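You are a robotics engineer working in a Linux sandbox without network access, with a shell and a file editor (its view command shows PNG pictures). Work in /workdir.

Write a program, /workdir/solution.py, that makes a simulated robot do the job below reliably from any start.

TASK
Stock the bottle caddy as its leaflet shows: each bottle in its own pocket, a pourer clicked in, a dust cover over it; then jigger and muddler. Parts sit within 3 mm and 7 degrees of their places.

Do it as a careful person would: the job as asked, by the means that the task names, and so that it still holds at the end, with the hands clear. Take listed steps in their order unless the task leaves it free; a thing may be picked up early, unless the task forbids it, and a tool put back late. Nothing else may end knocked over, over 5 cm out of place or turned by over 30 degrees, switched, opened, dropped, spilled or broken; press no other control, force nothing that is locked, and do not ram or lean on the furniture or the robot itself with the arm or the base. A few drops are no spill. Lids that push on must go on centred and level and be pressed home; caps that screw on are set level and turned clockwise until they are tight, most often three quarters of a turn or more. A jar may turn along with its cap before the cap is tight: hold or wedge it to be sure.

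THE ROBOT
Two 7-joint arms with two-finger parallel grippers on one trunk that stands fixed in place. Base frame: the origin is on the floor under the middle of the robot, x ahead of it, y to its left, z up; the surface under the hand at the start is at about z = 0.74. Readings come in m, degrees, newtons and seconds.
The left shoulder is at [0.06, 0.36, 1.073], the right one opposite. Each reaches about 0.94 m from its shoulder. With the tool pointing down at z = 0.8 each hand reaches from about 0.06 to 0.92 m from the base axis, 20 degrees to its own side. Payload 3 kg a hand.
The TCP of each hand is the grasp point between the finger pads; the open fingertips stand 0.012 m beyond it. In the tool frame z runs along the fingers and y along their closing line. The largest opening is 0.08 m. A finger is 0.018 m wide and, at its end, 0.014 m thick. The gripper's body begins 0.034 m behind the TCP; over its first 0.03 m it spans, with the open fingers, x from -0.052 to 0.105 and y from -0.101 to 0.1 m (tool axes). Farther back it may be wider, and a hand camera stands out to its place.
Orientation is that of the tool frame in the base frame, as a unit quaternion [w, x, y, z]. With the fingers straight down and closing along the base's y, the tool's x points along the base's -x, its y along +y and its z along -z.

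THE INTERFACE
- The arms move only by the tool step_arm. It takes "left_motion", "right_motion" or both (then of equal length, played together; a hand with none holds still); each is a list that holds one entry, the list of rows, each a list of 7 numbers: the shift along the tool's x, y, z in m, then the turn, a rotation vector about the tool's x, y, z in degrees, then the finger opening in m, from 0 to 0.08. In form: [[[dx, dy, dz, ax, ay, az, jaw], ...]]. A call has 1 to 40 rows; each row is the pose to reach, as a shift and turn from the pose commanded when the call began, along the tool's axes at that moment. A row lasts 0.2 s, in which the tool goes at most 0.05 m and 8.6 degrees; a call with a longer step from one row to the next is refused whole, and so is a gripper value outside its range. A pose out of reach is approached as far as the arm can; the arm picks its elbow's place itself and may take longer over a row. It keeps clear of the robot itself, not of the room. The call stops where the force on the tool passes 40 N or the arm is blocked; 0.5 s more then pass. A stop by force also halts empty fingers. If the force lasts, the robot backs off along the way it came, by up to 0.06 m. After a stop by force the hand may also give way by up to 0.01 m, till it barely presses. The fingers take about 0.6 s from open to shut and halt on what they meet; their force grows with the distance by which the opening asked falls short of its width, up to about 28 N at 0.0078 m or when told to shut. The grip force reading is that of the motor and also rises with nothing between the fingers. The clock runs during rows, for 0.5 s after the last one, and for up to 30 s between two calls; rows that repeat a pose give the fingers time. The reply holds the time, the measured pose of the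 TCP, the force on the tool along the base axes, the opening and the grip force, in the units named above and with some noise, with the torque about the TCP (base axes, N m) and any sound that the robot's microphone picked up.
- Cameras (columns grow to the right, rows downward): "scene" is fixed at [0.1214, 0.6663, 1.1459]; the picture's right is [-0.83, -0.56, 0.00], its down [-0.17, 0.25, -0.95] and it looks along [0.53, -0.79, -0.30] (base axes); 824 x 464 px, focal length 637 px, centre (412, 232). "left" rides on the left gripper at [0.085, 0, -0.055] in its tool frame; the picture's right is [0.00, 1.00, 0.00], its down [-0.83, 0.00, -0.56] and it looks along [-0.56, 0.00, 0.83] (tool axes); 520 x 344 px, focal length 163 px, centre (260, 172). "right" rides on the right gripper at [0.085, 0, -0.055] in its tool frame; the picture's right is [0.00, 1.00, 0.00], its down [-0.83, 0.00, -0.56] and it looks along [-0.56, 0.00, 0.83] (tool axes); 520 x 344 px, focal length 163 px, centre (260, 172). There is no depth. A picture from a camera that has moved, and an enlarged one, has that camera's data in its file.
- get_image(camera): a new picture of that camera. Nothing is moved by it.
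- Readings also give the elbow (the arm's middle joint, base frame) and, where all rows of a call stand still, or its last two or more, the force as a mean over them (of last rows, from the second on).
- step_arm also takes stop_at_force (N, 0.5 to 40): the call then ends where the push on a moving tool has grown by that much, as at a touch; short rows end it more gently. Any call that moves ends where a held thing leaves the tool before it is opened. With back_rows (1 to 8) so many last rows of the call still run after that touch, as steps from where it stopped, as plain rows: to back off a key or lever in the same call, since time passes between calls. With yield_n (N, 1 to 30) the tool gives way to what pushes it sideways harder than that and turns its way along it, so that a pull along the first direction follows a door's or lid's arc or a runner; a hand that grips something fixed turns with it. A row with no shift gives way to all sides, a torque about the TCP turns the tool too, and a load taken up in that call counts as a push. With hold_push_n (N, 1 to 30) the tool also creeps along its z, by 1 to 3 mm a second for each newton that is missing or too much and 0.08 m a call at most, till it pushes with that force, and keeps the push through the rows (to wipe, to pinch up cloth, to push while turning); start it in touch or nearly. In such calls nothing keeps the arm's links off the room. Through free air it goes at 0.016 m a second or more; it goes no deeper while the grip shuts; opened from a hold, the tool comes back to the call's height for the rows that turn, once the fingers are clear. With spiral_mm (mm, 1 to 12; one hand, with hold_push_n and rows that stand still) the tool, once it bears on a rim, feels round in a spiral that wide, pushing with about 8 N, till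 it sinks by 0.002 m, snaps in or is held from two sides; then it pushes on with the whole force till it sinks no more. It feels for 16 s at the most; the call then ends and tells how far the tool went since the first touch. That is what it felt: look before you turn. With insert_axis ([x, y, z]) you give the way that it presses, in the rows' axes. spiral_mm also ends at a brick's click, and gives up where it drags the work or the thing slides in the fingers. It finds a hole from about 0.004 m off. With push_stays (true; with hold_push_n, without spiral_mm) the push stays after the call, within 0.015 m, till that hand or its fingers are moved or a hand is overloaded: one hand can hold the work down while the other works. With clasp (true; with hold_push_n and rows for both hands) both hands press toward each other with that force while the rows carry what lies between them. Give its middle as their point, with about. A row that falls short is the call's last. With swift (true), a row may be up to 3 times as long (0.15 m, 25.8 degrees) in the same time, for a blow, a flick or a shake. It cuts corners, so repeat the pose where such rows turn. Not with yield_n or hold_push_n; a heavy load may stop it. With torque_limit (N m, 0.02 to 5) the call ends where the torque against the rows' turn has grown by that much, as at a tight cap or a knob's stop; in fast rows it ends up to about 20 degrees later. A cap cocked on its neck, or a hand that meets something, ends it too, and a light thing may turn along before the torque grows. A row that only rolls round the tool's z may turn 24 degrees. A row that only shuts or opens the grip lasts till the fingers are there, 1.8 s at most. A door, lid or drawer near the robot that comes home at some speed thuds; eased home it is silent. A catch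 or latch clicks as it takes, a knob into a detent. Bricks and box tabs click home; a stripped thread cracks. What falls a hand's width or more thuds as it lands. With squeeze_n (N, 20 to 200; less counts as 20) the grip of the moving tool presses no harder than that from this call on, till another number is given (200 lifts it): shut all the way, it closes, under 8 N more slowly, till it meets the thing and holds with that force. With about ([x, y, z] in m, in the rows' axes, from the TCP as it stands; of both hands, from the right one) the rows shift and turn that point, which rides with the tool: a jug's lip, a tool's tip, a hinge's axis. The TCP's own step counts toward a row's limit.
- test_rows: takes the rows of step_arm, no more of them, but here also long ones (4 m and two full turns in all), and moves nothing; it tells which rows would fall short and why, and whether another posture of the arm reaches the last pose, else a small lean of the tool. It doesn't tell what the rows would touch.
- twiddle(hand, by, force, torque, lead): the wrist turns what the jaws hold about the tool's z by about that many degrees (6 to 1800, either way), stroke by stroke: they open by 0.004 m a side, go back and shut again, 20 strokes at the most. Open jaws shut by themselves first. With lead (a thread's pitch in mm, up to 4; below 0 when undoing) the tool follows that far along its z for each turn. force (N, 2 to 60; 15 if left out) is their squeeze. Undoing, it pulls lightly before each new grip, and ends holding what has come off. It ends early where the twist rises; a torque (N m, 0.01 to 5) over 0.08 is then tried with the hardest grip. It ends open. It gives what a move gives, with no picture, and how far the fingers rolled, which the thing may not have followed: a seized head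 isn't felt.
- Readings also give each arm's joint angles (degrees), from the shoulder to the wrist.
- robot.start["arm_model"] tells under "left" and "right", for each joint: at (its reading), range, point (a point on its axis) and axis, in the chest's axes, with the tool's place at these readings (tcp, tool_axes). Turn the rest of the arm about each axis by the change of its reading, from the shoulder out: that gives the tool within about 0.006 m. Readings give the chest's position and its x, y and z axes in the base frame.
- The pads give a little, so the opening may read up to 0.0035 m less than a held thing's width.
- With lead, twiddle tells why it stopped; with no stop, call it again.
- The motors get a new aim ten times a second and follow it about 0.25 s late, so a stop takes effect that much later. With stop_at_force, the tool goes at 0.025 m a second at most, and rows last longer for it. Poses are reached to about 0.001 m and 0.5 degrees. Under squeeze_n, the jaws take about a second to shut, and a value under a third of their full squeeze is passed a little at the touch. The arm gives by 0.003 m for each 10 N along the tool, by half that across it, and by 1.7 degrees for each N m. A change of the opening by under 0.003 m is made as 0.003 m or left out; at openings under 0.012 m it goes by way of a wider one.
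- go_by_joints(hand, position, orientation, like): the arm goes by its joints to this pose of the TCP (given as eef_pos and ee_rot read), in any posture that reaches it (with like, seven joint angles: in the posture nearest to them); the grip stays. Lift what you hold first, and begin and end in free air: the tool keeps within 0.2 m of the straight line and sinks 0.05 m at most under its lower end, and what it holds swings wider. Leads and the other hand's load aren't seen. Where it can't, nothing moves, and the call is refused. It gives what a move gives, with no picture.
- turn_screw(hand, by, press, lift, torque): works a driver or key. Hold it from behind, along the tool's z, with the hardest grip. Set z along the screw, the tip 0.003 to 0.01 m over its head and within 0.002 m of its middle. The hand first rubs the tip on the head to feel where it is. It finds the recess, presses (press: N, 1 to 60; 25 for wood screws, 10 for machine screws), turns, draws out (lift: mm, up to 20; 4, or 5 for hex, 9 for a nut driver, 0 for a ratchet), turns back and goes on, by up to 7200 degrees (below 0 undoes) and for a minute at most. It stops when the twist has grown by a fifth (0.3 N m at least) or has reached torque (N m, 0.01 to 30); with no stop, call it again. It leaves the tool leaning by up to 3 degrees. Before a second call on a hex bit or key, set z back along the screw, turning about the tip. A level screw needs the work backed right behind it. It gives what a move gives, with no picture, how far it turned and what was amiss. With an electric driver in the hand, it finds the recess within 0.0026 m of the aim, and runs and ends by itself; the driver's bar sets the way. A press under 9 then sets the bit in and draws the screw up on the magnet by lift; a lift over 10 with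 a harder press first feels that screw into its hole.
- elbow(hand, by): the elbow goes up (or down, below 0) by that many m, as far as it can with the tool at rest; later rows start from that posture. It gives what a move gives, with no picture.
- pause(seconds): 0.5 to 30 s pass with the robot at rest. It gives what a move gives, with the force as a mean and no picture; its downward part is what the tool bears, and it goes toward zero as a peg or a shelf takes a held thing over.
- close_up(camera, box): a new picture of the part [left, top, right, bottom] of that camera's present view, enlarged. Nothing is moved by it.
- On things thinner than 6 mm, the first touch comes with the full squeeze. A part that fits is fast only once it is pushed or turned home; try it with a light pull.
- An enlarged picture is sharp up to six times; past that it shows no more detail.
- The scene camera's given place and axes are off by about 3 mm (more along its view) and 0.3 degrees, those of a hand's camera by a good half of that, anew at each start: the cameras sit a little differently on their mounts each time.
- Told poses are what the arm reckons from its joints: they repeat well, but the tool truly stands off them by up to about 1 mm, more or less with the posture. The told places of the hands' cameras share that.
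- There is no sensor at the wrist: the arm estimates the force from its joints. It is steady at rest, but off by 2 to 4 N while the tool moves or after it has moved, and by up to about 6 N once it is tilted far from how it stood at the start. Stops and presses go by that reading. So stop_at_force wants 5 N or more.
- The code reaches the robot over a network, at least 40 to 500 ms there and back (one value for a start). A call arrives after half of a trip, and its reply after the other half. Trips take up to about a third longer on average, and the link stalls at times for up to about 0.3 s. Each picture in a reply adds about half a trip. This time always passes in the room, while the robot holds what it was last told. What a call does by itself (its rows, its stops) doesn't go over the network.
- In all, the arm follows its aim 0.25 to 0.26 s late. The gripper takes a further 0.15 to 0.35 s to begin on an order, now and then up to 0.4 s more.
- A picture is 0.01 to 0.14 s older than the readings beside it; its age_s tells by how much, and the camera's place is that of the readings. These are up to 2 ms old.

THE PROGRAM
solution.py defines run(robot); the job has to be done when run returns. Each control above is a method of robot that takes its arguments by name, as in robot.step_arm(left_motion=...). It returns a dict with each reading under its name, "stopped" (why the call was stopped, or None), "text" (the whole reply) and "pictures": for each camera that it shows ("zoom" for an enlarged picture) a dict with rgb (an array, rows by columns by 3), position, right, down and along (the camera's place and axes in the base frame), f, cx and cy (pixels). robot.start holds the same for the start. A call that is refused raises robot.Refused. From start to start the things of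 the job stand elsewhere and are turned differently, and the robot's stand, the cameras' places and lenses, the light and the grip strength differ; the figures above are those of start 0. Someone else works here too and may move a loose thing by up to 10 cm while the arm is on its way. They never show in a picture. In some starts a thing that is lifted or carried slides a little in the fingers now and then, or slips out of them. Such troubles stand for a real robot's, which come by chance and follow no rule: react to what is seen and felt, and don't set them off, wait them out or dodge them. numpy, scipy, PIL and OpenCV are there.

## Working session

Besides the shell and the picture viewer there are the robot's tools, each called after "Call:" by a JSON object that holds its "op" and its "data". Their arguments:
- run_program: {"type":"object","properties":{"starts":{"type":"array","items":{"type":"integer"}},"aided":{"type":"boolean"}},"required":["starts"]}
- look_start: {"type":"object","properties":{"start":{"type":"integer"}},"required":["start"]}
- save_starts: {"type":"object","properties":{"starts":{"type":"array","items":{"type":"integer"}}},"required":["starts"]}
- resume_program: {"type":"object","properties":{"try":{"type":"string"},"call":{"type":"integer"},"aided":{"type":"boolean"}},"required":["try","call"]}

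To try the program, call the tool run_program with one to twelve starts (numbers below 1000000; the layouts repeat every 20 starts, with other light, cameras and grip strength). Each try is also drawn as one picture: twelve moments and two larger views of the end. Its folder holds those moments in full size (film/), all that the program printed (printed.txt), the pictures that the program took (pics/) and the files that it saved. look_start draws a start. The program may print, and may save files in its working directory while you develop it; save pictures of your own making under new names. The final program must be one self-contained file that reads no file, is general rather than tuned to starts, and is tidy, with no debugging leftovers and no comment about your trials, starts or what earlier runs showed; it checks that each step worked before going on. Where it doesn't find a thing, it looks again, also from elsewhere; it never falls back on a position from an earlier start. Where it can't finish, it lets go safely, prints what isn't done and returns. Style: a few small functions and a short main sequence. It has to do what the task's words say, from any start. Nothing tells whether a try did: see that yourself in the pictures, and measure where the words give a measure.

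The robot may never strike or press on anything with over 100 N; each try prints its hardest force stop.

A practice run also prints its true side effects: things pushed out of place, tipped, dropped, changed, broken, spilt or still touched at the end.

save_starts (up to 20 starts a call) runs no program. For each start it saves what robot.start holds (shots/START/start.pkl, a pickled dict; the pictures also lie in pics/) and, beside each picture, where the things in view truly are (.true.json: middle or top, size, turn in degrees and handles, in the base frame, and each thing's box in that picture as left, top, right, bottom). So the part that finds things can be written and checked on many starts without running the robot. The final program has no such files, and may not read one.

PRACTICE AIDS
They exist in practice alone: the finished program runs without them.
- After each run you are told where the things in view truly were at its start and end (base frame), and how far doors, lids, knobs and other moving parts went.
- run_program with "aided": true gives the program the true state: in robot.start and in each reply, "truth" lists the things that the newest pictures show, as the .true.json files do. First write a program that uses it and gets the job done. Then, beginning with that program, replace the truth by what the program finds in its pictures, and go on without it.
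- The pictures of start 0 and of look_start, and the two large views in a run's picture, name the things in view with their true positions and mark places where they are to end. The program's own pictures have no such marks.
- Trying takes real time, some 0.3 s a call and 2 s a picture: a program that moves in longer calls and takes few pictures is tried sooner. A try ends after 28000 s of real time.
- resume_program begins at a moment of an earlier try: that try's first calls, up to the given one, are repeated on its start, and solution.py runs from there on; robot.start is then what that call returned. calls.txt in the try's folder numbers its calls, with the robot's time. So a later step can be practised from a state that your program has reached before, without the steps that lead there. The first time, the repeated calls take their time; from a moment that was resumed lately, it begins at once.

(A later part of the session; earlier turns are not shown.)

```bash
cd /workdir && cat src/f_space.py src/g_survey.py
```

```text
# ---------------------------------------------------------------- free space and travel

class Thing:
    def __init__(self, kind, pose, stocked=False):
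        self.kind, self.shape, self.pose, self.stocked = kind, SHAPES[kind], pose, stocked

    def stands(self):
        return self.pose[2, 2] > 0.7

    def cloud(self):
        return apply(self.pose, self.shape.cloud())

    def solids(self):
        return [apply(self.pose, solid) for solid in self.shape.solids]


class Space:
    """Maps of the height up to which some solids fill the room, grown by several margins."""
    CELL, CORNER, SIZE, MARGINS = 0.002, np.array([-0.2, -0.9]), np.array([750, 900]), (0.002, 0.006, 0.012, 0.02)

    def __init__(self, solids):
        heights = np.zeros(self.SIZE[::-1], np.float32)
        for solid in sorted(solids, key=lambda solid: solid[:, 2].max()):
            cv2.fillConvexPoly(heights, cv2.convexHull(self.cells(solid)), solid[:, 2].max())
        discs = [cv2.getStructuringElement(cv2.MORPH_ELLIPSE, (2 * round(margin / self.CELL) + 1,) * 2) for margin in self.MARGINS]
        self.levels = np.dstack([np.maximum(cv2.dilate(heights, disc) + margin - self.MARGINS[0], TABLE)
                                 for disc, margin in zip(discs, self.MARGINS)])

    def cells(self, points):
        return np.round((points[..., :2] - self.CORNER) / self.CELL).astype(np.int32)

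    def heights(self, points):
        cells = np.clip(self.cells(points), 0, self.SIZE - 1)
        return self.levels[cells[..., 1], cells[..., 0]]

    def intrusions(self, points):
        """How many of each set of points lie within each margin of something."""
        return (self.heights(points) > points[..., 2:]).sum(-2)


def crowding(close):
    return np.sqrt(close).mean(-1) / 2


def rate(arm, space, poses, jaw, rise=0.15, margin=0):
    """The cost of each tool pose, infinite where the arm can't come straight down to it, and its joint angles."""
    costs, joints, free = np.full(len(poses), np.inf), np.zeros((len(poses), 7)), np.arange(len(poses))
    for points in (hand(jaw)[::23], hand(jaw)):
        close = space.intrusions(apply(poses[free], points))
        free, close = free[close[:, margin] == 0], close[close[:, margin] == 0]
    if len(free):
        low, reached = arm.solve(poses[free])
        high, raised = arm.solve(shift(rise * Z) @ poses[free], low)
        close = close + space.intrusions(arm.links(low))
        cost = crowding(close) + arm.strain(low) + arm.strain(high)
        costs[free], joints[free] = np.where(reached & raised & (close[:, margin] == 0), cost, np.inf), low
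    return costs, joints


def off_the_walls(bench, pose):
    """A pose moved out of the room's corner until the hand is free to turn."""
    spine, (back, right) = apply(pose, np.outer((0, -0.12), Z)), bench.corner
    return shift(min(0, back - 0.14 - spine[:, 0].max()), max(0, right + 0.14 - spine[:, 1].min()), 0) @ pose


def climbs(bench, arm, pose, joints, heights):
    """For each height the stops straight above a pose and off the walls, as far as the arm gets, with their joint angles."""
    top = pose, joints
    for height in heights:
        wanted = above(pose, max(0, height - pose[2, 3]))
        poses = np.array([wanted, off_the_walls(bench, wanted)])
        postures, reached = arm.solve(poses, top[1])
        top = (poses[0], postures[0]) if reached[0] else top
        yield top, (poses[1], postures[1]) if reached.all() else top


def halfway(arm, first, last):
    """A stop on the straight line between two stops, or none."""
    joints = (first[1][None] + last[1]) / 2
    pose = arm.forward(joints)[0]
    pose[0, :3, 3] = (first[0][:3, 3] + last[0][:3, 3]) / 2
    joints, reached = arm.solve(pose, joints)
    return list(zip(pose[reached], joints[reached]))


def routes(bench, arm, pose, joints):
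    """Ways to a pose, the lowest first: straight up and off the walls, across by the joints, and in again."""
    heights = np.arange(min(arm.aim[2, 3], pose[2, 3], 1.2), 1.25, 0.03)
    for vias in (lambda *ends: [], halfway, lambda *ends: [(arm.berth, arm.rest)]):
        for up, down in zip(climbs(bench, arm, arm.aim, arm.joints, heights), climbs(bench, arm, pose, joints, heights)):
            yield list(zip(*up, *vias(arm, up[1], down[1]), *down[::-1]))


def risk(arm, space, floor, postures):
    """How closely a route skims things and walls, or how far it swings under a floor; infinite if it meets anything."""
    legs = [np.linspace(a, b, 3 + int(abs(b - a).max() / 1.5)) for a, b in zip(postures, postures[1:])]
    body, swing = arm.body(np.concatenate(legs)), slice(len(legs[0]), -len(legs[-1]))
    heights = space.heights(body)
    close, tall = heights > body[..., 2:], heights > 1.1
    if close[..., 0].sum(1).max() > close[0, :, 0].sum():
        return np.inf
    return (4 * crowding((close & ~tall).sum(1).max(0)) + crowding((close & tall).sum(1)[swing].max(0))
            + 30 * max(0, floor - body[swing, :, 2].min()))


def travel(bench, arm, pose, joints):
    """Brings the tool to a pose in free air: clear of all that is known, and higher than any thing that may be moved."""
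    if pose is not arm.berth:
        park(bench, bench.other(arm))
    space, least = bench.space(arm, arm.load), np.inf
    floor = 0.02 + max((thing.cloud()[:, 2].max() for thing in bench.loose() if thing is not arm.load), default=TABLE)
    for route in routes(bench, arm, pose, joints):
        value = risk(arm, space, floor, route[1])
        if value < least - 0.3:
            least, (stops, postures) = value, route
        if least <= 0.3:
            break
    if least == np.inf:
        raise Trouble(f"no free way for the {arm.side} arm")
    if not follow(arm, stops, postures) or not (arm.aims_at(pose) or arm.lower(pose) < 0.006):
        raise Trouble(f"the {arm.side} arm was stopped on its way: {arm.reply['stopped']}")


def follow(arm, stops, postures):
    """Takes a route's first two and last legs straight and the others by the joints; tells whether nothing stopped it."""
    return all(arm.swing(stop, joints) if 2 <= k < len(stops) - 1 else arm.aims_at(stop) or arm.move(stop)
               for k, (stop, joints) in enumerate(zip(stops, postures)))


def go(bench, arm, poses):
    """Goes to the first of these poses that the arm can take, and tells whether there was one."""
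    costs, joints = rate(arm, bench.space(arm, arm.load), poses, 0.08, rise=0, margin=-1)
    if np.isfinite(costs).any():
        first = np.argmax(np.isfinite(costs))
        travel(bench, arm, poses[first], joints[first])
    return np.isfinite(costs).any()


def park(bench, arm):
    if not arm.aims_at(arm.berth):
        travel(bench, arm, arm.berth, arm.rest)


# ---------------------------------------------------------------- the survey of the table

STOCK = {"cover": 4, "banana": 1, "curacao": 1, "cacao": 1, "jigger": 1, "muddler": 1, "pourer": 4, "rum": 1}
SURE, ALIKE = 0.08, 0.12  # the least score and the least likeness at which a thing counts as seen
OVERVIEWS = {"left": shift(0.45, 0.33, 1.2) @ DOWN, "right": shift(0.45, -0.25, 1.2) @ DOWN}
STATIONS = {  # where the hands take pictures: offset from the caddy, and turn about the vertical
    "right": [(-0.14, -0.26, 0.3, 0), (0, -0.26, 0.3, 0), (-0.14, -0.05, 0.32, 0),
              (-0.05, 0, 0.23, -75), (-0.05, 0, 0.23, 75), (-0.05, -0.05, 0.23, 150)],
    "left": [(-0.14, 0.3, 0.32, 0), (0, 0.3, 0.32, 0), (-0.14, 0.1, 0.32, 0), (-0.1, 0.12, 0.23, -75), (-0.1, 0.12, 0.23, 75)],
}


class Bench:
    """The robot's arms and all that they know to be on the table."""

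    def __init__(self, robot):
        self.robot, self.arms, self.things = robot, [Arm(robot, side) for side in STATIONS], []
        self.random, self.calibrated, self.in_doubt = np.random.default_rng(0), False, True
        self.tried, self.misses = [], []  # the tool poses of earlier grasps; places where a close look showed nothing

    def other(self, arm):
        return self.arms[arm is self.arms[0]]

    def all(self, kind):
        return [thing for thing in self.things if thing.kind == kind]

    def one(self, kind):
        if not self.all(kind):
            raise Lost(f"the {kind} is not to be seen")
        return self.all(kind)[0]

    def loose(self):
        return [thing for thing in self.things if thing.kind in STOCK and not thing.stocked]

    def doubts(self, poses):
        """An extra cost for tool poses like those that were tried before."""
        return sum(4 * (length(poses[:, :3, 3] - pose[:3, 3]) < 0.01) * (abs(poses - pose).max((1, 2)) < 0.2) for pose in self.tried)

    def space(self, arm=None, *without):
        """The room as an arm finds it while the other one waits."""
        solids = [solid for thing in self.things if thing not in without for solid in thing.solids()]
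        return Space(solids + (self.other(arm).berth_solids if arm else []))

    def move(self, thing, pose):
        """Notes a thing's new pose; what is stocked goes with the caddy."""
        for carried in self.things:
            if thing.kind == "caddy" and carried.stocked:
                carried.pose = pose @ inv(thing.pose) @ carried.pose
        thing.pose = pose

    @property
    def corner(self):
        """Where the back wall and the right wall meet."""
        return self.one("table").pose[:2, 3] + (0.55, -0.02) if self.all("table") else (2, -1)


def find_fixture(bench, kind, views, places, turns, **options):
    """Finds a large thing anew."""
    poses = shift(places.reshape(-1, 1, 3)) @ turn(Z, turns)
    for value, pose in search(bench.one(kind).shape if bench.all(kind) else SHAPES[kind], poses, views, **options):
        note(kind, round(value, 2), pose[:2, 3].round(3))
        if value > SURE and bench.all(kind):
            bench.move(bench.one(kind), pose)
        elif value > SURE:
            bench.things.append(Thing(kind, pose))


def find_table(bench, views):
    x, y = bench.one("caddy").pose[:2, 3]
    find_fixture(bench, "table", views, grid(x + np.arange(-0.36, -0.1, 0.004), y + np.arange(-0.6, -0.25, 0.004)), [0])
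    bench.arms[0].set_berth(max(bench.corner[1] + 0.17, -0.5))


def overview(bench):
    """Finds the caddy, the leaflets and the table's corner from high up."""
    views = []
    for arm in reversed(bench.arms):
        go(bench, arm, shift(bench.random.uniform(-0.02, 0.02, (5, 3))) @ OVERVIEWS[arm.side])
        views.append(arm.look())
    find_fixture(bench, "caddy", views, grid(np.arange(0.35, 1, 0.005), np.arange(-0.45, 0.3, 0.005)), np.arange(-15, 16, 3), keep=2000)
    x, y = bench.one("caddy").pose[:2, 3]
    for kind, offset in (("leaflet", 0), ("other leaflet", 0.7)):
        find_fixture(bench, kind, views, grid(x + np.arange(0.04, 0.22, 0.005), y + offset + np.arange(-0.2, 0.2, 0.005)), np.arange(-8, 9, 2))
    if not bench.all("table"):
        find_table(bench, views)


def tour(bench, arm):
    """Enlarged pictures of the table from several sides; those of the empty caddy tell how the camera sits."""
    caddy, views, of_caddy = bench.one("caddy"), [], []
    origin = shift(caddy.pose[:3, 3])
    tiles = [apply(origin, np.array(rectangle(270, 330, 20, x, y)) / 1000) for x in (-155, 100) for y in (-290, 0, 290)]
    for *offset, yaw in STATIONS[arm.side][:3 if bench.calibrated else None]:
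        station = origin @ shift(offset + bench.random.uniform(-0.01, 0.01, 3)) @ turn(Z, yaw) @ DOWN
        if go(bench, arm, shift(np.outer(np.arange(0, 0.4, 0.05), arm.berth[:3, 3] - station[:3, 3])) @ station):
            views += [arm.look(tile) for tile in tiles if arm.sees(tile.mean(0), arm.pose) and length(tile.mean(0) - arm.pose[:3, 3]) < 0.44]
            if abs(offset[1]) < 0.2:
                of_caddy.append(arm.look(caddy.cloud()))
    if of_caddy:
        bench.move(caddy, fit(caddy.shape, caddy.pose, of_caddy, level(caddy.pose), 0.006, not bench.calibrated))
    return views


def lying(kind, step=15):
    """Poses of a thing lying with its middle over the origin."""
    cloud = SHAPES[kind].cloud()
    radius, middle = length(cloud[:, :2]).max(), cloud[:, 2].max() / 2
    return turn(Z, np.arange(0, 360, step)) @ shift(-middle, 0, radius) @ turn(Y, 90)


def floor_places(bench, step=0.004):
    """Where on the table, the block and the caddy's plate another thing could be."""
    (front, right), y = bench.one("table").pose[:2, 3], bench.one("caddy").pose[1, 3]
    places = grid(front + np.arange(0.003, 0.53, step), np.arange(right + 0.008, y + 0.48, step)).reshape(-1, 3)
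    places[:, 2] = bench.space().heights(places)[:, 0]
    misses = sum(length((places - miss)[:, :2]) < 0.02 for miss in bench.misses)
    return places[(places[:, 2] < TABLE + 0.017) & (misses < 2)]


def missing(bench, kind):
    clicked = [thing for thing in bench.all("spout") if thing.stocked and kind == "pourer"]
    return STOCK[kind] - len(bench.all(kind) + clicked)


def find_stock(bench, kind, views, places, fallen=False):
    """Looks at some places for the things of a kind that are not yet known."""
    if missing(bench, kind) and len(places):
        attitudes = lying(kind) if kind == "pourer" else np.r_[[np.eye(4)], lying(kind)[:None if fallen else 0]]
        found = search(SHAPES[kind], shift(places[:, None]) @ attitudes, views, missing(bench, kind))
        note(kind, [(round(v, 2), p[:3, 3].round(3)) for v, p in found])
        bench.things += [Thing(kind, pose) for value, pose in found if value > SURE]


def take_stock(bench, views, within, fallen):
    """Finds the loose things in a region (a test for points): the known ones again, then those that are missing."""
    for thing in bench.loose():
        if within(thing.cloud().mean(0)):
            thing.pose = fit(thing.shape, thing.pose, views, level(thing.pose))
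            note("again", thing, score(thing.shape, thing.pose, views))
            if score(thing.shape, thing.pose, views) < SURE:
                bench.things.remove(thing)
    for block in bench.all("block"):
        places = apply(block.pose, [np.divide(MUDDLER_STAND, 1000)])
        find_stock(bench, "muddler", views, places[within(places)])
    for kind in STOCK:
        places = floor_places(bench)
        find_stock(bench, kind, views, places[within(places)], fallen)


def survey(bench):
    """Looks at the whole table."""
    overview(bench)
    views = [view for arm in bench.arms for view in tour(bench, arm)]
    find_table(bench, views)
    others = copy.copy(bench)
    others.things = [thing for thing in bench.things if thing not in bench.loose() + bench.all("block")]
    places = floor_places(others)
    find_fixture(bench, "block", views, places[places[:, 2] < TABLE + 0.001], np.arange(-24, 25, 4), keep=1500)
    take_stock(bench, views, lambda points: points[..., 2] > 0, fallen=bench.calibrated)
    bench.calibrated, bench.in_doubt = True, False


def two_views(bench, points, height):
    """Close pictures of some points from two sides, taken from a height above them by the arm that gets there best."""
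    tops = shift([(*points.mean(0)[:2], points[:, 2].max() + height)] + np.array([(0, 0, 0), (-0.04, 0, 0.04), (-0.12, 0, 0.06)]))
    poses = (tops[:, None, None] @ SPINS[:, None] @ turn(Y, [0, -30]) @ DOWN).reshape(-1, 4, 4)
    alike, far, pairs = 4 * (poses[:, :3, 1] @ poses[:, :3, 1].T) ** 2, 40 * length(poses[:, :3, 3] - tops[0, :3, 3]), []
    for arm in bench.arms:
        costs, joints = rate(arm, bench.space(arm), poses, arm.width, rise=0.03, margin=-1)
        costs += far + [0 if arm.sees(points.mean(0), pose) else 9 for pose in poses]
        firsts = costs + abs(joints - arm.joints).max(1) / 100
        costs = firsts[:, None] + costs + alike + abs(joints[:, None] - joints).max(2) / 100
        pair = list(np.unravel_index(np.argmin(costs), costs.shape))
        pairs.append((costs.min(), arm, poses[pair], joints[pair]))
    cost, arm, poses, joints = min(pairs, key=lambda pair: pair[0])
    if not np.isfinite(cost):
        raise Trouble("no way to have a close look")
    views = []
    for pose, posture in zip(poses, joints):
        travel(bench, arm, pose, posture)
        views.append(arm.look(points))
    return views


def look_around(bench, middle):
    """Looks closely at a piece of the table."""
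    views = two_views(bench, apply(shift(*middle[:2], TABLE), np.array(rectangle(280, 280, 30)) / 1000), 0.24)
    take_stock(bench, views, lambda points: length((points - middle)[..., :2]) < 0.14, fallen=True)


def seek(bench, thing):
    """Looks again at a thing that is not as expected, and at its neighbours."""
    count = len(bench.things)
    look_around(bench, thing.cloud().mean(0))
    if len(bench.things) < count:
        raise Lost(f"the {thing.kind} or a thing near it is gone")


def comb(bench):
    """Goes over the table piece by piece for as long as anything is missing."""
    pieces = grid(bench.one("table").pose[0, 3] + np.array([0.09, 0.26, 0.42]), bench.corner[1] + np.arange(0.12, 0.9, 0.18))
    for middle in pieces.reshape(-1, 3):
        if any(missing(bench, kind) for kind in STOCK) and (length(floor_places(bench) - middle) < 0.1).mean() > 0.01:
            with contextlib.suppress(Trouble):
                look_around(bench, middle)
```

```bash
cd /workdir && cat src/h_plan.py src/i_handle.py
```

```text
# ---------------------------------------------------------------- choosing an arm and a grip

class Grip:
    """Ways to hold a thing at one place: tool poses in its frame for several tilts from its axis (mm, degrees)."""

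    def __init__(self, height, width, tilts, cost=0, play=14, lift=0, side=0, skew=0):
        tilts = np.unique([*tilts, *np.negative(tilts)])
        self.width, self.jaw, self.costs = width / 1000, (width + play) / 1000, cost + abs(tilts) / 40
        places = np.outer(np.sign(tilts), (lift, 0, 0)) + (0, side, height)
        self.poses = shift(places / 1000) @ turn(X, skew) @ turn(Y, tilts) @ DOWN
        self.leeway = 0.004 if lift < 9 else 0.006  # how far short of its pose the hand may stop


UPRIGHT, LEVEL, ACROSS = (0, 15, 30, 45), (60, 75, 90), (45, 60, 75, 90, 105, 120, 135)
GRIPS = {
    **dict.fromkeys(BOTTLES, [Grip(143, 25, UPRIGHT, play=22)]),
    "cover": [Grip(45, 32, UPRIGHT + LEVEL, 0.5), Grip(36, 32, UPRIGHT), Grip(45, 32, UPRIGHT + LEVEL, 1.5, play=8)],
    "jigger": [Grip(66, 42, UPRIGHT[:3])],
    "muddler": [Grip(118, 22, UPRIGHT)],
    "pourer": [Grip(28, 25, (45, 60, 75), lift=4), Grip(28, 25, (45, 60, 75), 1, play=7, lift=4)],
}
ROUGH_GRIPS = {  # these serve only to bring a thing that is far, hemmed in or lying to a better place
    **dict.fromkeys(BOTTLES, [Grip(142, 25, (45, 60), 2, play=22, lift=5), Grip(80, 48, LEVEL, 3)]),
    "cover": [Grip(48, 32, (45, 60), 3, lift=5), Grip(36, 32, LEVEL, 3)],
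    "jigger": [Grip(66, 42, (45, 60), 3), Grip(30, 24, LEVEL, 3, play=26, lift=4)],
    "muddler": [Grip(122, 22, (60,), 2), Grip(75, 18, LEVEL, 3, lift=4)],
    "pourer": [  # by its collar, cork or spout, square or askew, and raised so that the hand can lean
        Grip(height, width, tilts, cost + extra, 8, lift, side * sign, skew * sign)
        for height, width, tilts, cost, side, skew in [
            (28, 25, ACROSS, 0, 0, 0), (11, 19, ACROSS[2:], 1, 0, 0), (48, 9, ACROSS[2:5], 7, 0, 0), (27, 29, ACROSS, 2, -1.5, 30),
            (14, 30, ACROSS, 4, 4, 30), (46, 32, ACROSS[:6], 8, -3.5, 30), (16, 39, ACROSS, 2, 5.5, 62)]
        for sign in ((-1, 1) if skew else (1,)) for lift, extra in ((4, 0), (6, 1.5), (9.5, 6))],
}
DETOUR = 6  # the cost of handling a thing once more

# One arm takes a thing with a grasp and brings it to a goal, once the blockers are out of the way.
Plan = collections.namedtuple("Plan", "cost arm thing grip grasp joints blockers goal")


def cheapest(plans):
    return min(filter(None, plans), key=lambda way: way.cost, default=None)


def best_spins(arm, space, frame, grasps, jaw, hurdles=(), extras=0):
    """For each grasp of a thing at a pose the best turn about its axis: cost, grasp, joint angles, hurdles met."""
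    turned = (SPINS @ grasps[:, None]).reshape(-1, 4, 4)
    costs, joints = rate(arm, space, frame @ turned, jaw)
    usable, met = np.isfinite(costs), np.zeros((len(turned), len(hurdles)), bool)
    points = np.concatenate([apply(frame @ turned[usable], hand(jaw)), arm.links(joints[usable])], 1)
    for k, hurdle in enumerate(hurdles):
        close = hurdle.intrusions(points)
        met[usable, k] = close[:, 1] > 0
        costs[usable] += np.where(close[:, 1], DETOUR + np.minimum(close[:, 0], 3), np.minimum(crowding(close), DETOUR / 2))
    costs = costs.reshape(len(grasps), -1) + extras
    best = costs.argmin(1) + len(SPINS) * np.arange(len(grasps))
    return costs.min(1), turned[best], joints[best], met[best]


def best_placings(arm, space, goal, grasps, jaw):
    """The same for putting a thing down. A lying one should keep its underside, or it will roll away."""
    return best_spins(arm, space, goal, grasps, jaw, extras=0 if goal[2, 2] > 0.7 else abs(SPIN_ANGLES) / 20)


def picks(bench, thing, pose, grips):
    """The ways to take a thing that rests at a pose, the best first."""
    near = [other for other in bench.loose() if other is not thing
            and length(other.pose[:3, 3] - pose[:3, 3]) < 0.22 + other.cloud()[:, 2].max() - TABLE]
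    hurdles, ways = [Space(other.solids()) for other in near], []
    for arm in bench.arms:
        space = bench.space(arm, thing, *near)
        for grip in grips:
            costs, grasps, joints, met = best_spins(arm, space, pose, grip.poses, grip.jaw, hurdles)
            costs += grip.costs + bench.doubts(pose @ grasps)
            ways += [Plan(costs[k], arm, thing, grip, grasps[k], joints[k], list(itertools.compress(near, met[k])), None)
                     for k in np.flatnonzero(np.isfinite(costs))]
    return sorted(ways, key=lambda way: way.cost)


def any_picks(bench, thing):
    return picks(bench, thing, thing.pose, GRIPS[thing.kind] + ROUGH_GRIPS[thing.kind])


def plan(bench, ways, goal):
    """The best of these ways to take a thing that also brings it to a goal, if there is one."""
    best, spaces = None, {arm: bench.space(arm, ways[0].thing) for arm in {way.arm for way in ways}}
    for way in itertools.takewhile(lambda way: not best or way.cost < best.cost, ways):
        cost = way.cost + best_placings(way.arm, spaces[way.arm], goal, way.grasp[None], way.grip.jaw)[0][0]
        if np.isfinite(cost):
            best = cheapest([best, way._replace(cost=cost, goal=goal)])
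    return best


def free_places(bench, thing):
    """Bare places on the table, the roomiest first, away from the pourers that are still to be taken."""
    caddy, (front, right) = bench.one("caddy").pose[:3, 3], bench.one("table").pose[:2, 3]
    places = grid(np.arange(front + 0.06, caddy[0] + 0.05, 0.02), right + np.arange(0.12, 0.71, 0.02)).reshape(-1, 3)
    space, others = bench.space(None, thing), [other for other in bench.loose() if other.kind == "pourer" and other is not thing]
    room = cv2.distanceTransform(np.uint8(space.levels[..., 0] <= TABLE), cv2.DIST_L2, 5)[tuple(space.cells(places).T[::-1])] * space.CELL
    value = np.minimum(np.minimum(room, places[:, 0] - front), 0.12) - 0.03 * length(places - thing.pose[:3, 3])
    for other in others:
        value -= np.maximum(0, 0.16 - length(places - other.pose[:3, 3]))
    value[(room < 0.045) | (length(places - thing.pose[:3, 3]) < 0.05)] = -np.inf
    while np.isfinite(value.max()):
        best = places[np.argmax(value)]
        yield best
        value[length(places - best) < 0.07] = -np.inf


def detour(bench, thing, goal):
    """A way to put a thing down elsewhere, so that it can go on to the goal from there (None: just out of the way)."""
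    ways, attitudes = any_picks(bench, thing), lying(thing.kind, 45) if thing.kind == "pourer" else np.eye(4)[None]
    for place in itertools.islice(free_places(bench, thing), 8 if ways else 0):
        stops = [(0, stop) for stop in shift(place) @ attitudes]
        if goal is not None:
            onward = [(plan(bench, picks(bench, thing, stop, GRIPS[thing.kind][:1]), goal), stop) for _, stop in stops]
            stops = sorted([(way.cost, stop) for way, stop in onward if way and not way.blockers], key=lambda pair: pair[0])
        options = [way._replace(cost=way.cost + cost + DETOUR / 2) for cost, stop in stops for way in [plan(bench, ways, stop)] if way]
        if options:
            return cheapest(options)


def first_move(bench, things, goal, depth=3):
    """What to do first so that one of these things gets to the goal (None: just out of the way)."""
    way = None if goal is None else cheapest(plan(bench, picks(bench, thing, thing.pose, GRIPS[thing.kind]), goal) for thing in things)
    if way is None or way.blockers:
        way = cheapest([way, *(detour(bench, thing, goal) for thing in things)])
    if way is None and goal is not None:
        return first_move(bench, things, None, depth)
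    if way and way.blockers and depth:
        return first_move(bench, way.blockers, None, depth - 1)
    if way is None or any(blocker.kind != "pourer" for blocker in way.blockers):  # pourers that bar each other may be nudged
        raise Lost(f"no way to take the {things[0].kind}")
    return way


def hemmed_in(bench):
    """The small things that will be much harder to take once the bottles stand in the caddy."""
    pockets, later = apply(bench.one("caddy").pose, np.divide([*POCKETS.values()], 1000)), copy.copy(bench)
    later.things = bench.things + [Thing(kind, shift(pocket + height * Z), stocked=True)
                                   for pocket in pockets for kind, height in (("rum", 0), ("cover", 0.16))]
    things = [thing for thing in bench.loose() if thing.kind not in BOTTLES and length(pockets - thing.pose[:3, 3]).min() < 0.15]
    costs = [[min((way.cost for way in any_picks(state, thing)), default=np.inf) for state in (bench, later)] for thing in things]
    return [thing for thing, (now, then) in zip(things, costs) if then > now + DETOUR / 2]


def next_move(bench, kind, goal):
    things = [thing for thing in bench.loose() if thing.kind == kind]
    if not things:
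        raise Lost(f"no {kind} is to be seen")
    hemmed = hemmed_in(bench) if not any(thing.stocked for thing in bench.things) else []
    return first_move(bench, hemmed, None) if hemmed else first_move(bench, things, goal)


# ---------------------------------------------------------------- taking a thing and putting it down

HOVER = 0.045
ENTRIES = {**dict.fromkeys(BOTTLES, 0.032), "pourer": 0.011, "cover": 0.052, "jigger": 0.008, "muddler": 0.034}
SLIPS = [  # how a load may move in the fingers (mm across and along its axis, degrees), and how readily that is believed
    ([0], [0], [0], 1), ([0], range(-36, 3), [0], 0.9), (range(-8, 9), range(-24, 3), [0], 0.82),
    (range(-8, 9, 2), range(-24, 3, 2), range(-30, 31, 3), 0.7),
]


def locate(thing, view):
    """The likeness, pose and shape of a thing that rests within a centimetre of its supposed place."""
    shape, steps, pivot = SHAPES[thing.kind], np.arange(-0.01, 0.011, 0.002), shift(thing.cloud().mean(0))
    turns = turn(Z, [0] if thing.stands() else np.arange(-16, 17, 4))
    poses = shift(grid(steps, steps, 0).reshape(-1, 1, 3)) @ pivot @ turns @ inv(pivot) @ thing.pose
    value, pose = best_fit(shape, likeliest(shape, poses, [view]), [view], level(thing.pose))
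    if thing.kind != "pourer":
        return value, pose, shape
    play = freedom(shift(0.027 * Z), (1, 1, 2), (3, 3, 15))
    value, rolled = best_fit(SHAPES["spout"], pose @ SPINS[::2], [view], play)
    pose = nearest_spin(rolled, pose)
    return value, pose, SHAPES["spout"].turned(inv(pose) @ rolled)


def spot(bench, arm, thing):
    """Looks closely at a thing, corrects its pose and tells whether it is there."""
    value, pose, shape = locate(thing, arm.look(surroundings(thing.cloud(), 0.015)))
    note("spot", thing, value, pose)
    if value > ALIKE:
        thing.pose, thing.shape = pose, shape
    else:
        bench.misses.append(thing.cloud().mean(0))
    return value > ALIKE


def see_load(arm):
    """Measures how the load sits between the fingers, where it may have slid or swivelled."""
    shape, cloud = arm.load.shape, apply(arm.pose @ arm.hold, arm.load.shape.cloud())
    views, axis, fits = [arm.look(surroundings(np.r_[cloud, cloud - 0.025 * Z]))], arm.hold[:3, 2], []
    sight = inv(arm.hold) @ turn(Y, -90 + angle(arm.lens.told[:3, 3], X))  # its z lies along the line of sight, where pictures tell least
    for across, along, swivels, trust in SLIPS:
        slides = grid(across, along, 0).reshape(-1, 1, 3) @ [np.cross(Y, axis), axis, Y] / 1000
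        poses = likeliest(shape, arm.pose @ shift(slides) @ turn(Y, swivels) @ arm.hold, views)
        value, pose = best_fit(shape, poses, views, freedom(sight, (1.5, 0.7, 0.4), (0, np.ptp(swivels) / 30, 0)))
        fits.append((value * trust, pose))
    value, pose = max(fits, key=lambda match: match[0])
    note("load", arm, value, pose)
    if value < ALIKE * 0.75:
        raise Trouble(f"the {arm.load.kind} is not to be seen in the fingers")
    arm.hold = inv(arm.pose) @ pose
    if angle(pose[:3, 2], Z) > 12:
        raise Trouble(f"the {arm.load.kind} hangs askew")


def see_caddy(bench, arm):
    """Corrects the pose of the caddy and its stock as this arm sees it."""
    caddy = bench.one("caddy")
    view = arm.look(np.concatenate([thing.cloud() for thing in bench.things if thing.stocked or thing is caddy]))
    value, pose = best_fit(caddy.shape, [caddy.pose], [view], level(caddy.pose, 1.5, 0.5))
    note("recaddy", caddy, value, pose)
    if value < ALIKE * 0.75:
        raise Lost("the caddy is not where it was")
    bench.move(caddy, pose)


def close_on(arm, pose, grip, gently):
    """Lowers the open fingers from above a pose, shuts them and tells whether they hold; if not, they leave again."""
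    arm.move(above(pose, arm.aim[2, 3] - pose[2, 3]), speed=0.05)
    if arm.lower(pose) < grip.leeway:
        arm.move(jaw=0, rest=2, squeeze_n=20 if gently else 200)
        note("closed", arm.width, grip.width)
        if EMPTY < arm.width < grip.width + 0.005:
            return True
    let_go(arm, grip)
    return False


def let_go(arm, grip):
    """Stops pressing, opens the fingers and lifts them clear."""
    arm.move(arm.pose, jaw=grip.jaw, rest=2)
    arm.load = None
    arm.move(above(arm.aim, HOVER), speed=0.05)


def take(bench, way):
    """Takes a thing as planned, and tells whether that worked."""
    arm, thing = way.arm, way.thing
    bench.tried.append(thing.pose @ way.grasp)
    arm.move(jaw=way.grip.jaw)
    travel(bench, arm, above(thing.pose @ way.grasp, HOVER), way.joints)
    if not (spot(bench, arm, thing) and close_on(arm, thing.pose @ way.grasp, way.grip, thing.kind in ("cover", "jigger"))):
        return False
    arm.load, arm.hold, arm.way = thing, inv(way.grasp), way
    if not arm.move(above(arm.aim, HOVER), speed=0.05, rest=2) or arm.width < EMPTY:
        raise Lost(f"the {thing.kind} did not come along")
    return True


def carry(bench, arm, goal, height):
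    """Brings the load to some height above a goal, and gives the tool's pose at the goal."""
    grasps = np.array([inv(arm.hold), arm.way.grasp])
    costs, grasps, joints, _ = best_placings(arm, bench.space(arm, arm.load), goal, grasps, arm.way.grip.jaw)
    if not np.isfinite(costs).any():
        raise Trouble(f"no way to put down the {arm.load.kind}")
    first = np.argmax(np.isfinite(costs))
    travel(bench, arm, above(goal @ grasps[first], height), joints[first])
    return goal @ grasps[first]


def put_in(bench, arm, place):
    """Lowers the load into its seat, whose pose a function tells, and lets go."""
    entry = ENTRIES[arm.load.kind]
    carry(bench, arm, place(), entry + 0.04)
    for _ in range(3):
        see_load(arm)
        see_caddy(bench, arm)
        pose = nearest_spin(place(), arm.pose @ arm.hold) @ inv(arm.hold)
        arm.move(above(pose, max(arm.aim[2, 3] - pose[2, 3], entry + 0.008)), speed=0.05)
        if arm.lower(above(pose, -0.001)) < 0.0055:
            bench.things.remove(arm.load)
            return let_go(arm, arm.way.grip)
        arm.move(above(arm.aim, entry + 0.015), speed=0.05)
    raise Trouble(f"the {arm.load.kind} does not go into its place")


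def set_down(bench, arm, goal):
    """Lowers the load to the table till it touches, lets go, and sees where it comes to rest."""
    thing = arm.load
    arm.lower(above(carry(bench, arm, goal, HOVER), -0.001))
    thing.pose, thing.shape = goal, SHAPES[thing.kind]
    let_go(arm, arm.way.grip)
    arm.wait(0.5 if thing.stands() else 4)
    if not spot(bench, arm, thing):
        seek(bench, thing)


def empty_hands(bench):
    """Puts whatever is still held back where it was taken from."""
    for arm in bench.arms:
        arm.wait(1)
        if arm.load and arm.width > EMPTY:
            set_down(bench, arm, arm.load.pose)
        arm.load = None
```

```bash
cd /workdir && cat src/j_pourer.py src/z_main.py; cat devrun.py devlog.py; cat mock.py hook1.py
```

```text
# ---------------------------------------------------------------- turning a pourer and clicking it in

SEATED = 0.138  # how high a pourer's foot is in its bottle
PINCHES = [  # grips on the spout, and how they may be turned against its bend
    (Grip(51, 8, (0, 15, 30), play=22), turn(Z, [0, 180])),
    (Grip(50, 8, (45, 60), 3, play=22, lift=5), SPINS),
]


def see_spout(bench, spout, bottle):
    """Measures a pourer that stands in a bottle; gives the turn that its spout lacks, or None if there is none."""
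    views, seat = two_views(bench, surroundings(spout.cloud()), 0.04), shift(bottle.pose[:3, 3] + SEATED * Z)
    value, pose = best_fit(spout.shape, seat @ SPINS, views, freedom(np.eye(4), (1, 1, 2), (0, 0, 15)))
    if value > ALIKE:
        singles = [fit(spout.shape.top(0.034), pose, [view], freedom(np.eye(4), [0.5] * 3, (0, 0, 15)), 0.0007) for view in views]
        spout.pose, bottle.pose = nearest_spin(pose, np.mean(singles, 0)), shift(*pose[:2, 3], bottle.pose[2, 3])
        note("spout", spout, value, spout.pose)
        bend = (inv(bench.one("caddy").pose) @ spout.pose)[:2, 0]
        return np.degrees(np.arctan2(-bend[0], -bend[1]))


def plan_pinch(bench, spout, wanted):
    """The pinch with which most of a wanted turn can be made: cost, arm, grip, tool pose, joint angles, turn."""
    frame, options = spout.pose, []
    for arm, (grip, spins) in itertools.product(bench.arms, PINCHES):
        space, grasps = bench.space(arm, spout), (spins[:, None] @ grip.poses).reshape(-1, 4, 4)
        costs, joints = rate(arm, space, frame @ grasps, grip.jaw, rise=0.06)
        costs, postures, free = costs + np.tile(grip.costs, len(spins)), joints, np.isfinite(costs)
        for made in np.linspace(0, np.clip(wanted, -170, 170), 2 + int(abs(wanted) / 12))[1:]:
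            postures, reached = arm.solve(frame @ turn(Z, made) @ grasps, postures)
            free &= reached & (space.intrusions(np.concatenate([
                arm.links(postures), apply(frame @ turn(Z, made) @ grasps, hand(grip.jaw))], 1))[:, 0] == 0)
            totals = costs + arm.strain(postures) + abs(wanted - made) / 12
            options += [(totals[k], arm, grip, frame @ grasps[k], joints[k], made) for k in np.flatnonzero(free)]
    if not options:
        raise Trouble("no way to take hold of the spout")
    return min(options, key=lambda option: option[0])


def work_spout(bench, spout, wanted, press):
    """Pinches the spout and turns it by up to the wanted angle, or presses it home. Tells whether it clicked."""
    _, arm, grip, pose, joints, made = plan_pinch(bench, spout, wanted)
    note("pinch", arm.side, angle(pose[:3, 2], -Z), wanted, made)
    arm.move(jaw=grip.jaw)
    travel(bench, arm, above(pose, HOVER), joints)
    if not close_on(arm, pose, grip, True):
        return False
    axis = shift(spout.pose[:3, 3])
    arm.move(axis @ turn(Z, made) @ inv(axis) @ pose)
    clicked = False
    if press:
        arm.move(above(arm.aim, -0.027), speed=0.01, stop_at_force=32)
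        clicked = "snap" in arm.reply["text"]
        note("press", arm, pose)
    let_go(arm, grip)
    return clicked


def click_in(bench, bottle):
    """Turns the spout of the pourer in a bottle to the caddy's right end and presses it home; tells whether there was one."""
    spout, clicked = Thing("spout", shift(bottle.pose[:3, 3] + SEATED * Z)), False
    bench.things = [thing for thing in bench.things if length(thing.pose[:3, 3] - spout.pose[:3, 3]) > 0.01] + [spout]
    for _ in range(9):
        wanted = see_spout(bench, spout, bottle)
        if wanted is None:
            bench.things.remove(spout)
            return False
        if clicked and abs(wanted) < 3.2:
            spout.stocked = True
            return True
        clicked |= work_spout(bench, spout, wanted, not clicked and abs(wanted) < 4)
    raise Trouble("the pourer does not click in")


# ---------------------------------------------------------------- the job

def place_of(bench, kind, seat):
    """The pose at which a thing is let go in its seat."""
    if kind == seat:
        return bench.one("caddy").pose @ shift(np.divide(SEATS[seat], 1000))
    return above(shift(bench.one(seat).pose[:3, 3]), 0.149 if kind == "pourer" else 0.16)


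def bring(bench, kind, seat):
    """Brings a thing of a kind to its seat, first moving whatever is in the way, and gives the arm that did it."""
    for _ in range(12):
        goal = place_of(bench, kind, seat)
        way = next_move(bench, kind, goal)
        note("plan", way, way.goal is goal)
        if not take(bench, way):
            seek(bench, way.thing)
        elif way.goal is goal:
            put_in(bench, way.arm, lambda: place_of(bench, kind, seat))
            return way.arm
        else:
            set_down(bench, way.arm, way.goal)
    raise Trouble(f"the way to the {kind} does not come free")


def sits(thing, views):
    """Whether the pictures show a thing within a few mm of its pose, which they then correct."""
    value, pose = best_fit(thing.shape, [thing.pose], views, freedom(np.eye(4), (2, 2, 1), (0.5, 0.5, 0)))
    note("spot", thing, value, pose)
    if value < ALIKE or length(thing.cloud() - apply(pose, thing.shape.cloud())).max() > 0.004:
        return False
    thing.pose = shift(*pose[:2, 3], thing.pose[2, 3])
    return True


def confirm(bench, arm, kind, seat):
    """Checks by eye that a thing is in its seat (a pourer once it is clicked in), and counts it as stocked."""
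    if kind == "pourer":
        return click_in(bench, bench.one(seat))
    thing, caddy = Thing(kind, place_of(bench, kind, seat), stocked=True), bench.one("caddy")
    points = surroundings(thing.cloud())
    bench.things.append(thing)
    try:
        seen = arm and sits(thing, [arm.look(points)]) or sits(thing, two_views(bench, points, 0.06))
    finally:
        bench.things.remove(thing)
    if seen:
        bench.things.append(thing)
        caddy.shape = caddy.shape.holding(thing.shape, (inv(caddy.pose) @ thing.pose)[:3, 3])
    return seen


def stock(bench, kind, seat):
    """One step of the job. A thing that is missing from the table may be in its seat already."""
    if missing(bench, kind) and confirm(bench, None, kind, seat):
        return
    comb(bench)
    if not confirm(bench, bring(bench, kind, seat), kind, seat):
        raise Lost(f"the {kind} is not in its place")


def list_steps(bench):
    """The steps in the leaflet's order, as what goes where; of the bottles the nearest goes first."""
    comb(bench)
    return [*((kind, kind) for kind in sorted(BOTTLES, key=lambda kind: bench.one(kind).pose[0, 3])),
            *itertools.product(("pourer", "cover"), BOTTLES), ("jigger", "jigger"), ("muddler", "muddler")]


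def withdraw(bench):
    empty_hands(bench)
    for arm in bench.arms:
        park(bench, arm)


def persist(bench, action, *details):
    """Carries out an action; after any trouble it frees the hands, looks at everything anew and tries again."""
    for tries_left in reversed(range(7)):
        try:
            if bench.in_doubt:
                empty_hands(bench)
                survey(bench)
            return action(bench, *details)
        except (Trouble, bench.robot.Refused) as trouble:
            note("trouble", trouble)
            bench.in_doubt = True
            if not tries_left:
                raise


def run(robot):
    bench, steps = Bench(robot), [("stock", "caddy")]
    try:
        steps = persist(bench, list_steps)
        while steps:
            persist(bench, stock, *steps[0])
            steps.pop(0)
    except (Trouble, robot.Refused) as trouble:
        print(f"Stopped: {trouble}. Not done:", ", ".join(kind if kind == seat else f"{kind} for the {seat}" for kind, seat in steps))
    for _ in range(3):
        with contextlib.suppress(Trouble, robot.Refused):
            return withdraw(bench)
import traceback
NAMES={'white rum bottle':'rum','cacao liqueur bottle':'cacao','banana liqueur bottle':'banana','blue curacao bottle':'curacao','dust cover':'cover','brass jigger':'jigger','beech muddler':'muddler','bottle caddy':'caddy','pourer':'pourer','pourer drying block':'block'}
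class Spy:
    def __init__(s,robot): s.r=robot; s.start=robot.start; s.Refused=robot.Refused; s.truth=[]; s.n=0; s.known={}; s.like=0; s.clock=0
    def __getattr__(s,name):
        f=getattr(s.r,name)
        def call(**k):
            s.n+=1
            try: r=f(**k)
            except s.Refused as e: log('  REFUSED',s.n,name,e,s.like); raise
            s.truth=r.get('truth') or s.truth; s.clock=r.get('clock',s.clock)
            heard=[l for l in r.get('text','').split('\n') if 'heard' in l]
            if (r.get('stopped') and 'stop_at_force' not in k) or heard: log('  !',s.n,name,str(r.get('stopped') or '')[:150 if 'stop_at_force' not in k else 0],*heard)
            s.last=r
            if r.get('truth'): s.watch(r['truth'])
            return r
        return call
    def watch(s,truth):
        # log things that show up where none of that name was before (and are not near a hand)
        for t in truth:
            if t['name']=='cream charger': continue
            c=np.array(t['centre']); old=s.known.setdefault(t['name'],[])
            d=min([length(c-o) for o in old],default=9)
            if d>.0015:
                held=any(a.load and NAMES.get(t['name'])==a.load.kind and length(np.array(s.last.get(a.side+'_eef_pos',a.pose[:3,3]))-c)<.1 for a in BENCH[0].arms)
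                if held and c[2]<.765: old.append(c)
                if not held:
                    if len(old)>=(4 if t['name'] in('pourer','dust cover') else 1) and not(c[2]>.79 and t.get('tilt',0)<3 and length((c-BENCH[0].one('caddy').pose[:3,3])[:2])<.13): log('  MOVED',s.n,t['name'],c,'by %.0f'%(d*1000),'tilt',t.get('tilt',0))
                    old.append(c)
BENCH=[None]; _init=Bench.__init__
def _binit(b,r): BENCH[0]=b; _init(b,r)
Bench.__init__=_binit
def vs(kind,pose):
    kind={'spout':'pourer'}.get(kind,kind)
    c=apply(pose,[(0,0,{'caddy':.025,'pourer':.037}.get(kind,SHAPES[kind].cloud()[:,2].max()/2))])[0]
    tr=[t for t in SPY.truth if NAMES.get(t['name'])==kind]
    if not tr: return '@%.3f,%.3f,%.3f tilt%.1f'%(*c,angle(pose[:3,2],Z))
    t=min(tr,key=lambda t:length(c-t['centre']))
    return 'e[%.1f %.1f %.1f] tilt%.1f/%s'%(*(c-t['centre'])*1000,angle(pose[:3,2],Z),t.get('tilt',0))+(' yaw%.0f/%.0f'%(np.degrees(np.arctan2(pose[1,0],pose[0,0])),t['yaw']) if kind=='pourer' else '')
def note(what,*a):
    if what=='swing': SPY.like=(a[0].joints.round(0),a[1].round(0)); return
    TAG[0]=what
    if what=='plan':
        w=a[0]; T=w.thing.pose@w.grasp
        log('#%d t%.0f %s'%(SPY.n,SPY.clock,'STOCK' if a[1] else 'SHIFT>%.2f,%.2f'%tuple(w.goal[:2,3])),w.thing.kind,w.thing.pose[:2,3].round(3),w.arm.side,'cost%.1f w%.0f%s tilt%.0f'%(w.cost,w.grip.width*1000,['','+','++'][ROUGH_GRIPS['pourer'].index(w.grip)%3] if w.grip in ROUGH_GRIPS['pourer'] else '',angle(T[:3,2],-Z)))
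    elif what in('spot','recaddy','spout'): log('   ',what,'%.2f'%a[1],vs(a[0].kind,a[2]) if a[2] is not None else '')
    elif what=='load':
        d=inv(a[0].pose)@a[2]@inv(a[0].hold); d[:3,3]=(inv(a[0].pose)@a[2]-a[0].hold)[:3]@np.r_[inv(a[0].hold)[:3,3],1]
        log('    load %.2f'%a[1],vs(a[0].load.kind,a[2]),'slid',(d[:3,3]*1000).round(1),Rotation.from_matrix(d[:3,:3]).as_rotvec(degrees=True).round(1))
    elif what in('lower','press'):
        if what=='press' or a[0].reply['stopped'] or abs(a[0].pose[2,3]-a[1][2,3])>.002: log('   ',what,'%.1f'%(1000*(a[0].pose[2,3]-a[1][2,3])),'F',a[0].force.round(0),'stop' if a[0].reply['stopped'] else '')
    elif what=='closed': log('    closed %.1f/%.0f'%(a[0]*1000,a[1]*1000))
    elif what=='again':
        if a[1]<.13: log('    again %.2f'%a[1],a[0].kind,vs(a[0].kind,a[0].pose))
    elif what=='trouble': log('trouble',SPY.n,repr(a[0])[:200])
    elif what in SHAPES:
        log('  see',what,*([float(v) for v,_ in a[0]] if isinstance(a[0],list) else a))
    else: log('   ',what,*[round(float(x),1) if isinstance(x,float) else x for x in a])
_run=run
def run(robot):
    global SPY
    SPY=Spy(robot); t0=time.time()
    try: _run(SPY)
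    except Exception: log('EXC',*[l.strip()[:150] for l in traceback.format_exc().split('\n') if l.strip() and '^^' not in l and '~~' not in l][-7:])
    log('END calls',SPY.n,'clock',SPY.clock,'real %.0f'%(time.time()-t0))
np.set_printoptions(precision=4,suppress=True,linewidth=200)
def log(*a):
    with open('log.txt','a') as f: print(*a,file=f)
def extra(r): return [l for l in r['text'].split('\n') if not l.startswith(('left_','right_','chest','clock')) and 'joints allow' not in l]
def perr(A,B): return '%.1fmm %.2fdeg'%(1000*length(A[:3,3]-B[:3,3]),np.degrees(Rotation.from_matrix(A[:3,:3].T@B[:3,:3]).magnitude()))
import pickle,time
SHOTS=[]; TAG=['']
_look=Arm.look
def _logged_look(self,*a,**k):
    v=_look(self,*a,**k)
    ok,png=cv2.imencode('.png',v.rgb)
    with open('views.pkl','ab') as f: pickle.dump(dict(side=self.side,tag=TAG[0],eef=self.pose,told=v.told,f=v.f,centre=v.centre,png=png,width=self.width,mount=self.camera.mount,clock=self.reply['clock'],truth=SPY.truth,n=SPY.n,load=self.load and (self.load.kind,self.hold,self.load.shape.edges,self.load.shape.limbs)),f)
    return v
Arm.look=_logged_look
"""python3 mock.py [layouts] : runs the whole program on a kinematic mock, perception stubbed"""
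import sys,glob,os
for f in sorted(glob.glob('/workdir/src/[a-z]_*.py'))+['devlog.py','devrun.py']: exec(compile(open(f).read(),f,'exec'))
Arm.look=_look
VERBOSE=len(sys.argv)>2; LINES=[]
def log(*a):
    LINES.append(' '.join(map(str,a)))
    if VERBOSE: print(*a,flush=True)
def swinglog(a,q):
    T=a.forward(np.linspace(a.joints,q,30))[0][:,:3,3]; u=unit(T[-1]-T[0]); d=T-T[0]
    if VERBOSE: print('     swing',a.side[0],(q-a.joints).round(0),'off %.2f sink %.2f'%(length(d-np.outer(d@u,u)).max(),min(T[0,2],T[-1,2])-T[:,2].min()),T[-1].round(2))
class Mock:
    class Refused(Exception): pass
    def __init__(s,n):
        s.start=pickle.load(open(f'/workdir/shots/{n}/start.pkl','rb')); s.state=dict(s.start); s.arms={k:Arm(s,k) for k in('left','right')}; s.snap=False
    def reply(s,text=''):
        for k,a in s.arms.items():
            s.state.update({k+'_eef_pos':a.pose[:3,3],k+'_ee_rot':np.roll(Rotation.from_matrix(a.pose[:3,:3]).as_quat(),1),k+'_joint angles':a.joints,k+'_gripper_width':a.width})
        return {**s.state,'stopped':None,'text':text}
    def go_by_joints(s,hand,position,orientation,like):
        a=s.arms[hand]; swinglog(a,np.array(like)); a.pose=shift(position); a.pose[:3,:3]=Rotation.from_quat(np.roll(orientation,-1)).as_matrix(); a.joints=np.array(like); return s.reply()
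    def step_arm(s,**k):
        side='left' if 'left_motion' in k else 'right'; a=s.arms[side]; rows=np.array(k[side+'_motion'][0]); P=a.pose
        d=np.diff(np.r_[np.zeros((1,7)),rows],axis=0); assert len(rows)<=40 and length(d[:,:3]).max()<=.05 and length(d[:,3:6]).max()<=8.6
        for r in (rows[len(rows)//2],rows[-1]):
            a.pose=P@shift(r[:3])@turn(r[3:6],1); q,ok=a.solve(a.pose[None],a.joints); a.joints=q[0]
        if not ok[0] and k.get('stop_at_force',0)<30: log('SHORT',side,a.pose[:3,3].round(3),q[0].round(0))
        a.width=rows[-1,6] or WIDTH[0]
        if k.get('stop_at_force',0)>30: return s.reply('heard: snap')
        return s.reply()
    def pause(s,seconds): return s.reply()
    def pic(s,camera):
        T=s.arms[camera].pose@s.arms[camera].lens.told
        return dict(rgb=np.random.randint(0,255,(34,52,3),np.uint8),f=16,cx=26,cy=17,right=T[:3,0],down=T[:3,1],along=T[:3,2],position=T[:3,3])
    def get_image(s,camera): return {'pictures':{camera:s.pic(camera)}}
    def close_up(s,camera,box): return {'pictures':{'zoom':s.pic(camera)}}
WIDTH=[0]; _close=close_on
def close_on(arm,pose,grip,*a): WIDTH[0]=grip.width; return _close(arm,pose,grip,*a)
def fit(shape,pose,*a,**k): return pose
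def score(*a): return .2
def likeness(*a): return .2
def likeliest(shape,poses,*a): poses=poses.reshape(-1,4,4); return poses[len(poses)//2][None][:0 if len(a)>1 else 1]
def search(shape,poses,views,*a,**k): poses=poses.reshape(-1,4,4); return [(.2,poses[len(poses)//2])]
def agreement(e,shape,poses,views): return np.ones(len(poses))
def empty_hands(b):
    if b.in_doubt and b.things: raise KeyboardInterrupt
def survey(b):
    b.in_doubt=False; b.things=[Thing(k,P) for k,P in pickle.load(open(f'v/things{N}.pkl','rb'))]; b.arms[0].set_berth(max(b.corner[1]+.17,-.5))
_see=see_spout; _work=work_spout; RNG=np.random.default_rng(1)
def see_spout(b,spout,bottle):
    _see(b,spout,bottle); spout.err=getattr(spout,'err',RNG.uniform(-180,180))
    spout.pose=shift(spout.pose[:3,3])@turn(Z,np.degrees(np.arctan2(*b.one('caddy').pose[1::-1,0]))-90-spout.err); return spout.err
_pinch=plan_pinch
def plan_pinch(b,spout,w): o=_pinch(b,spout,w); spout.err-=o[-1]; return o
if 'HOOK' in os.environ: exec(open(os.environ['HOOK']).read())
for N in eval(sys.argv[1]):
    LINES.clear(); out=''
    try: run(Mock(N))
    except KeyboardInterrupt: pass
    for l in LINES:
        w=l.split()
        if l[0]=='#': out+=(' '+w[3][:2] if w[2]=='STOCK' else ' (%s%s)'%(w[3][:3],w[-2]))+w[-4][0].upper()+w[-3][4:-2]
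        elif w[0]=='pinch': out+=',%s%.0f'%(w[1][0],float(w[2]))
        elif w[0] in('EXC','END','SHORT','trouble'): out+=' '+l[-200:]
    print(N,out,flush=True)
_travel=travel
def travel(bench,arm,pose,joints):
    try: _travel(bench,arm,pose,joints)
    except Trouble:
        print('FAIL',arm.side,'from',arm.aim[:3,3].round(2),arm.joints.round(0),'to',pose[:3,3].round(2),joints.round(0),'tilt %.0f>%.0f'%(angle(arm.aim[:3,2],-Z),angle(pose[:3,2],-Z)),bench.corner)
        space=bench.space(arm,arm.load); n=0
        for stops,postures in routes(bench,arm,pose,joints):
            n+=1
            if n%5!=1: continue
            path=np.concatenate([np.linspace(a,b,3+int(abs(b-a).max()/1.5)) for a,b in zip(postures,postures[1:])])
            B=arm.body(path); H=space.heights(B)
            bad=H[...,0]>B[...,2]; i=np.argmax(bad.sum(1)); j=np.flatnonzero(bad[i])
            nl=arm.links(path[:1]).shape[1]
            print('   h%.2f v%d worst@%d/%d n%d'%(stops[0][2,3],len(stops)-4,i,len(path),len(j)),'links' if j[0]<nl else 'hand',B[i,j].mean(0).round(2),'H%.2f'%H[i,j,-1].max())
        print('   routes',n); raise
_next=next_move
def next_move(bench,kind,goal):
    t0=time.time()
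    try: return _next(bench,kind,goal)
    except Trouble:
        pickle.dump(([(t.kind,t.pose,t.stocked) for t in bench.things],kind,goal),open(f'v/stuck{N}.pkl','wb')); raise
    finally:
        if time.time()-t0>25: print('  slow',N,kind,round(time.time()-t0))
_risk=risk; RISKS=[]
def risk(*a): RISKS.append(_risk(*a)); return RISKS[-1]
_tr2=travel
def travel(bench,arm,pose,joints):
    if pose is not arm.berth: park(bench,bench.other(arm))
    RISKS.clear(); _tr2(bench,arm,pose,joints)
    if min(RISKS)>.6: print('  risk',N,'%.1f'%min(RISKS),arm.side,pose[:3,3].round(2))
```

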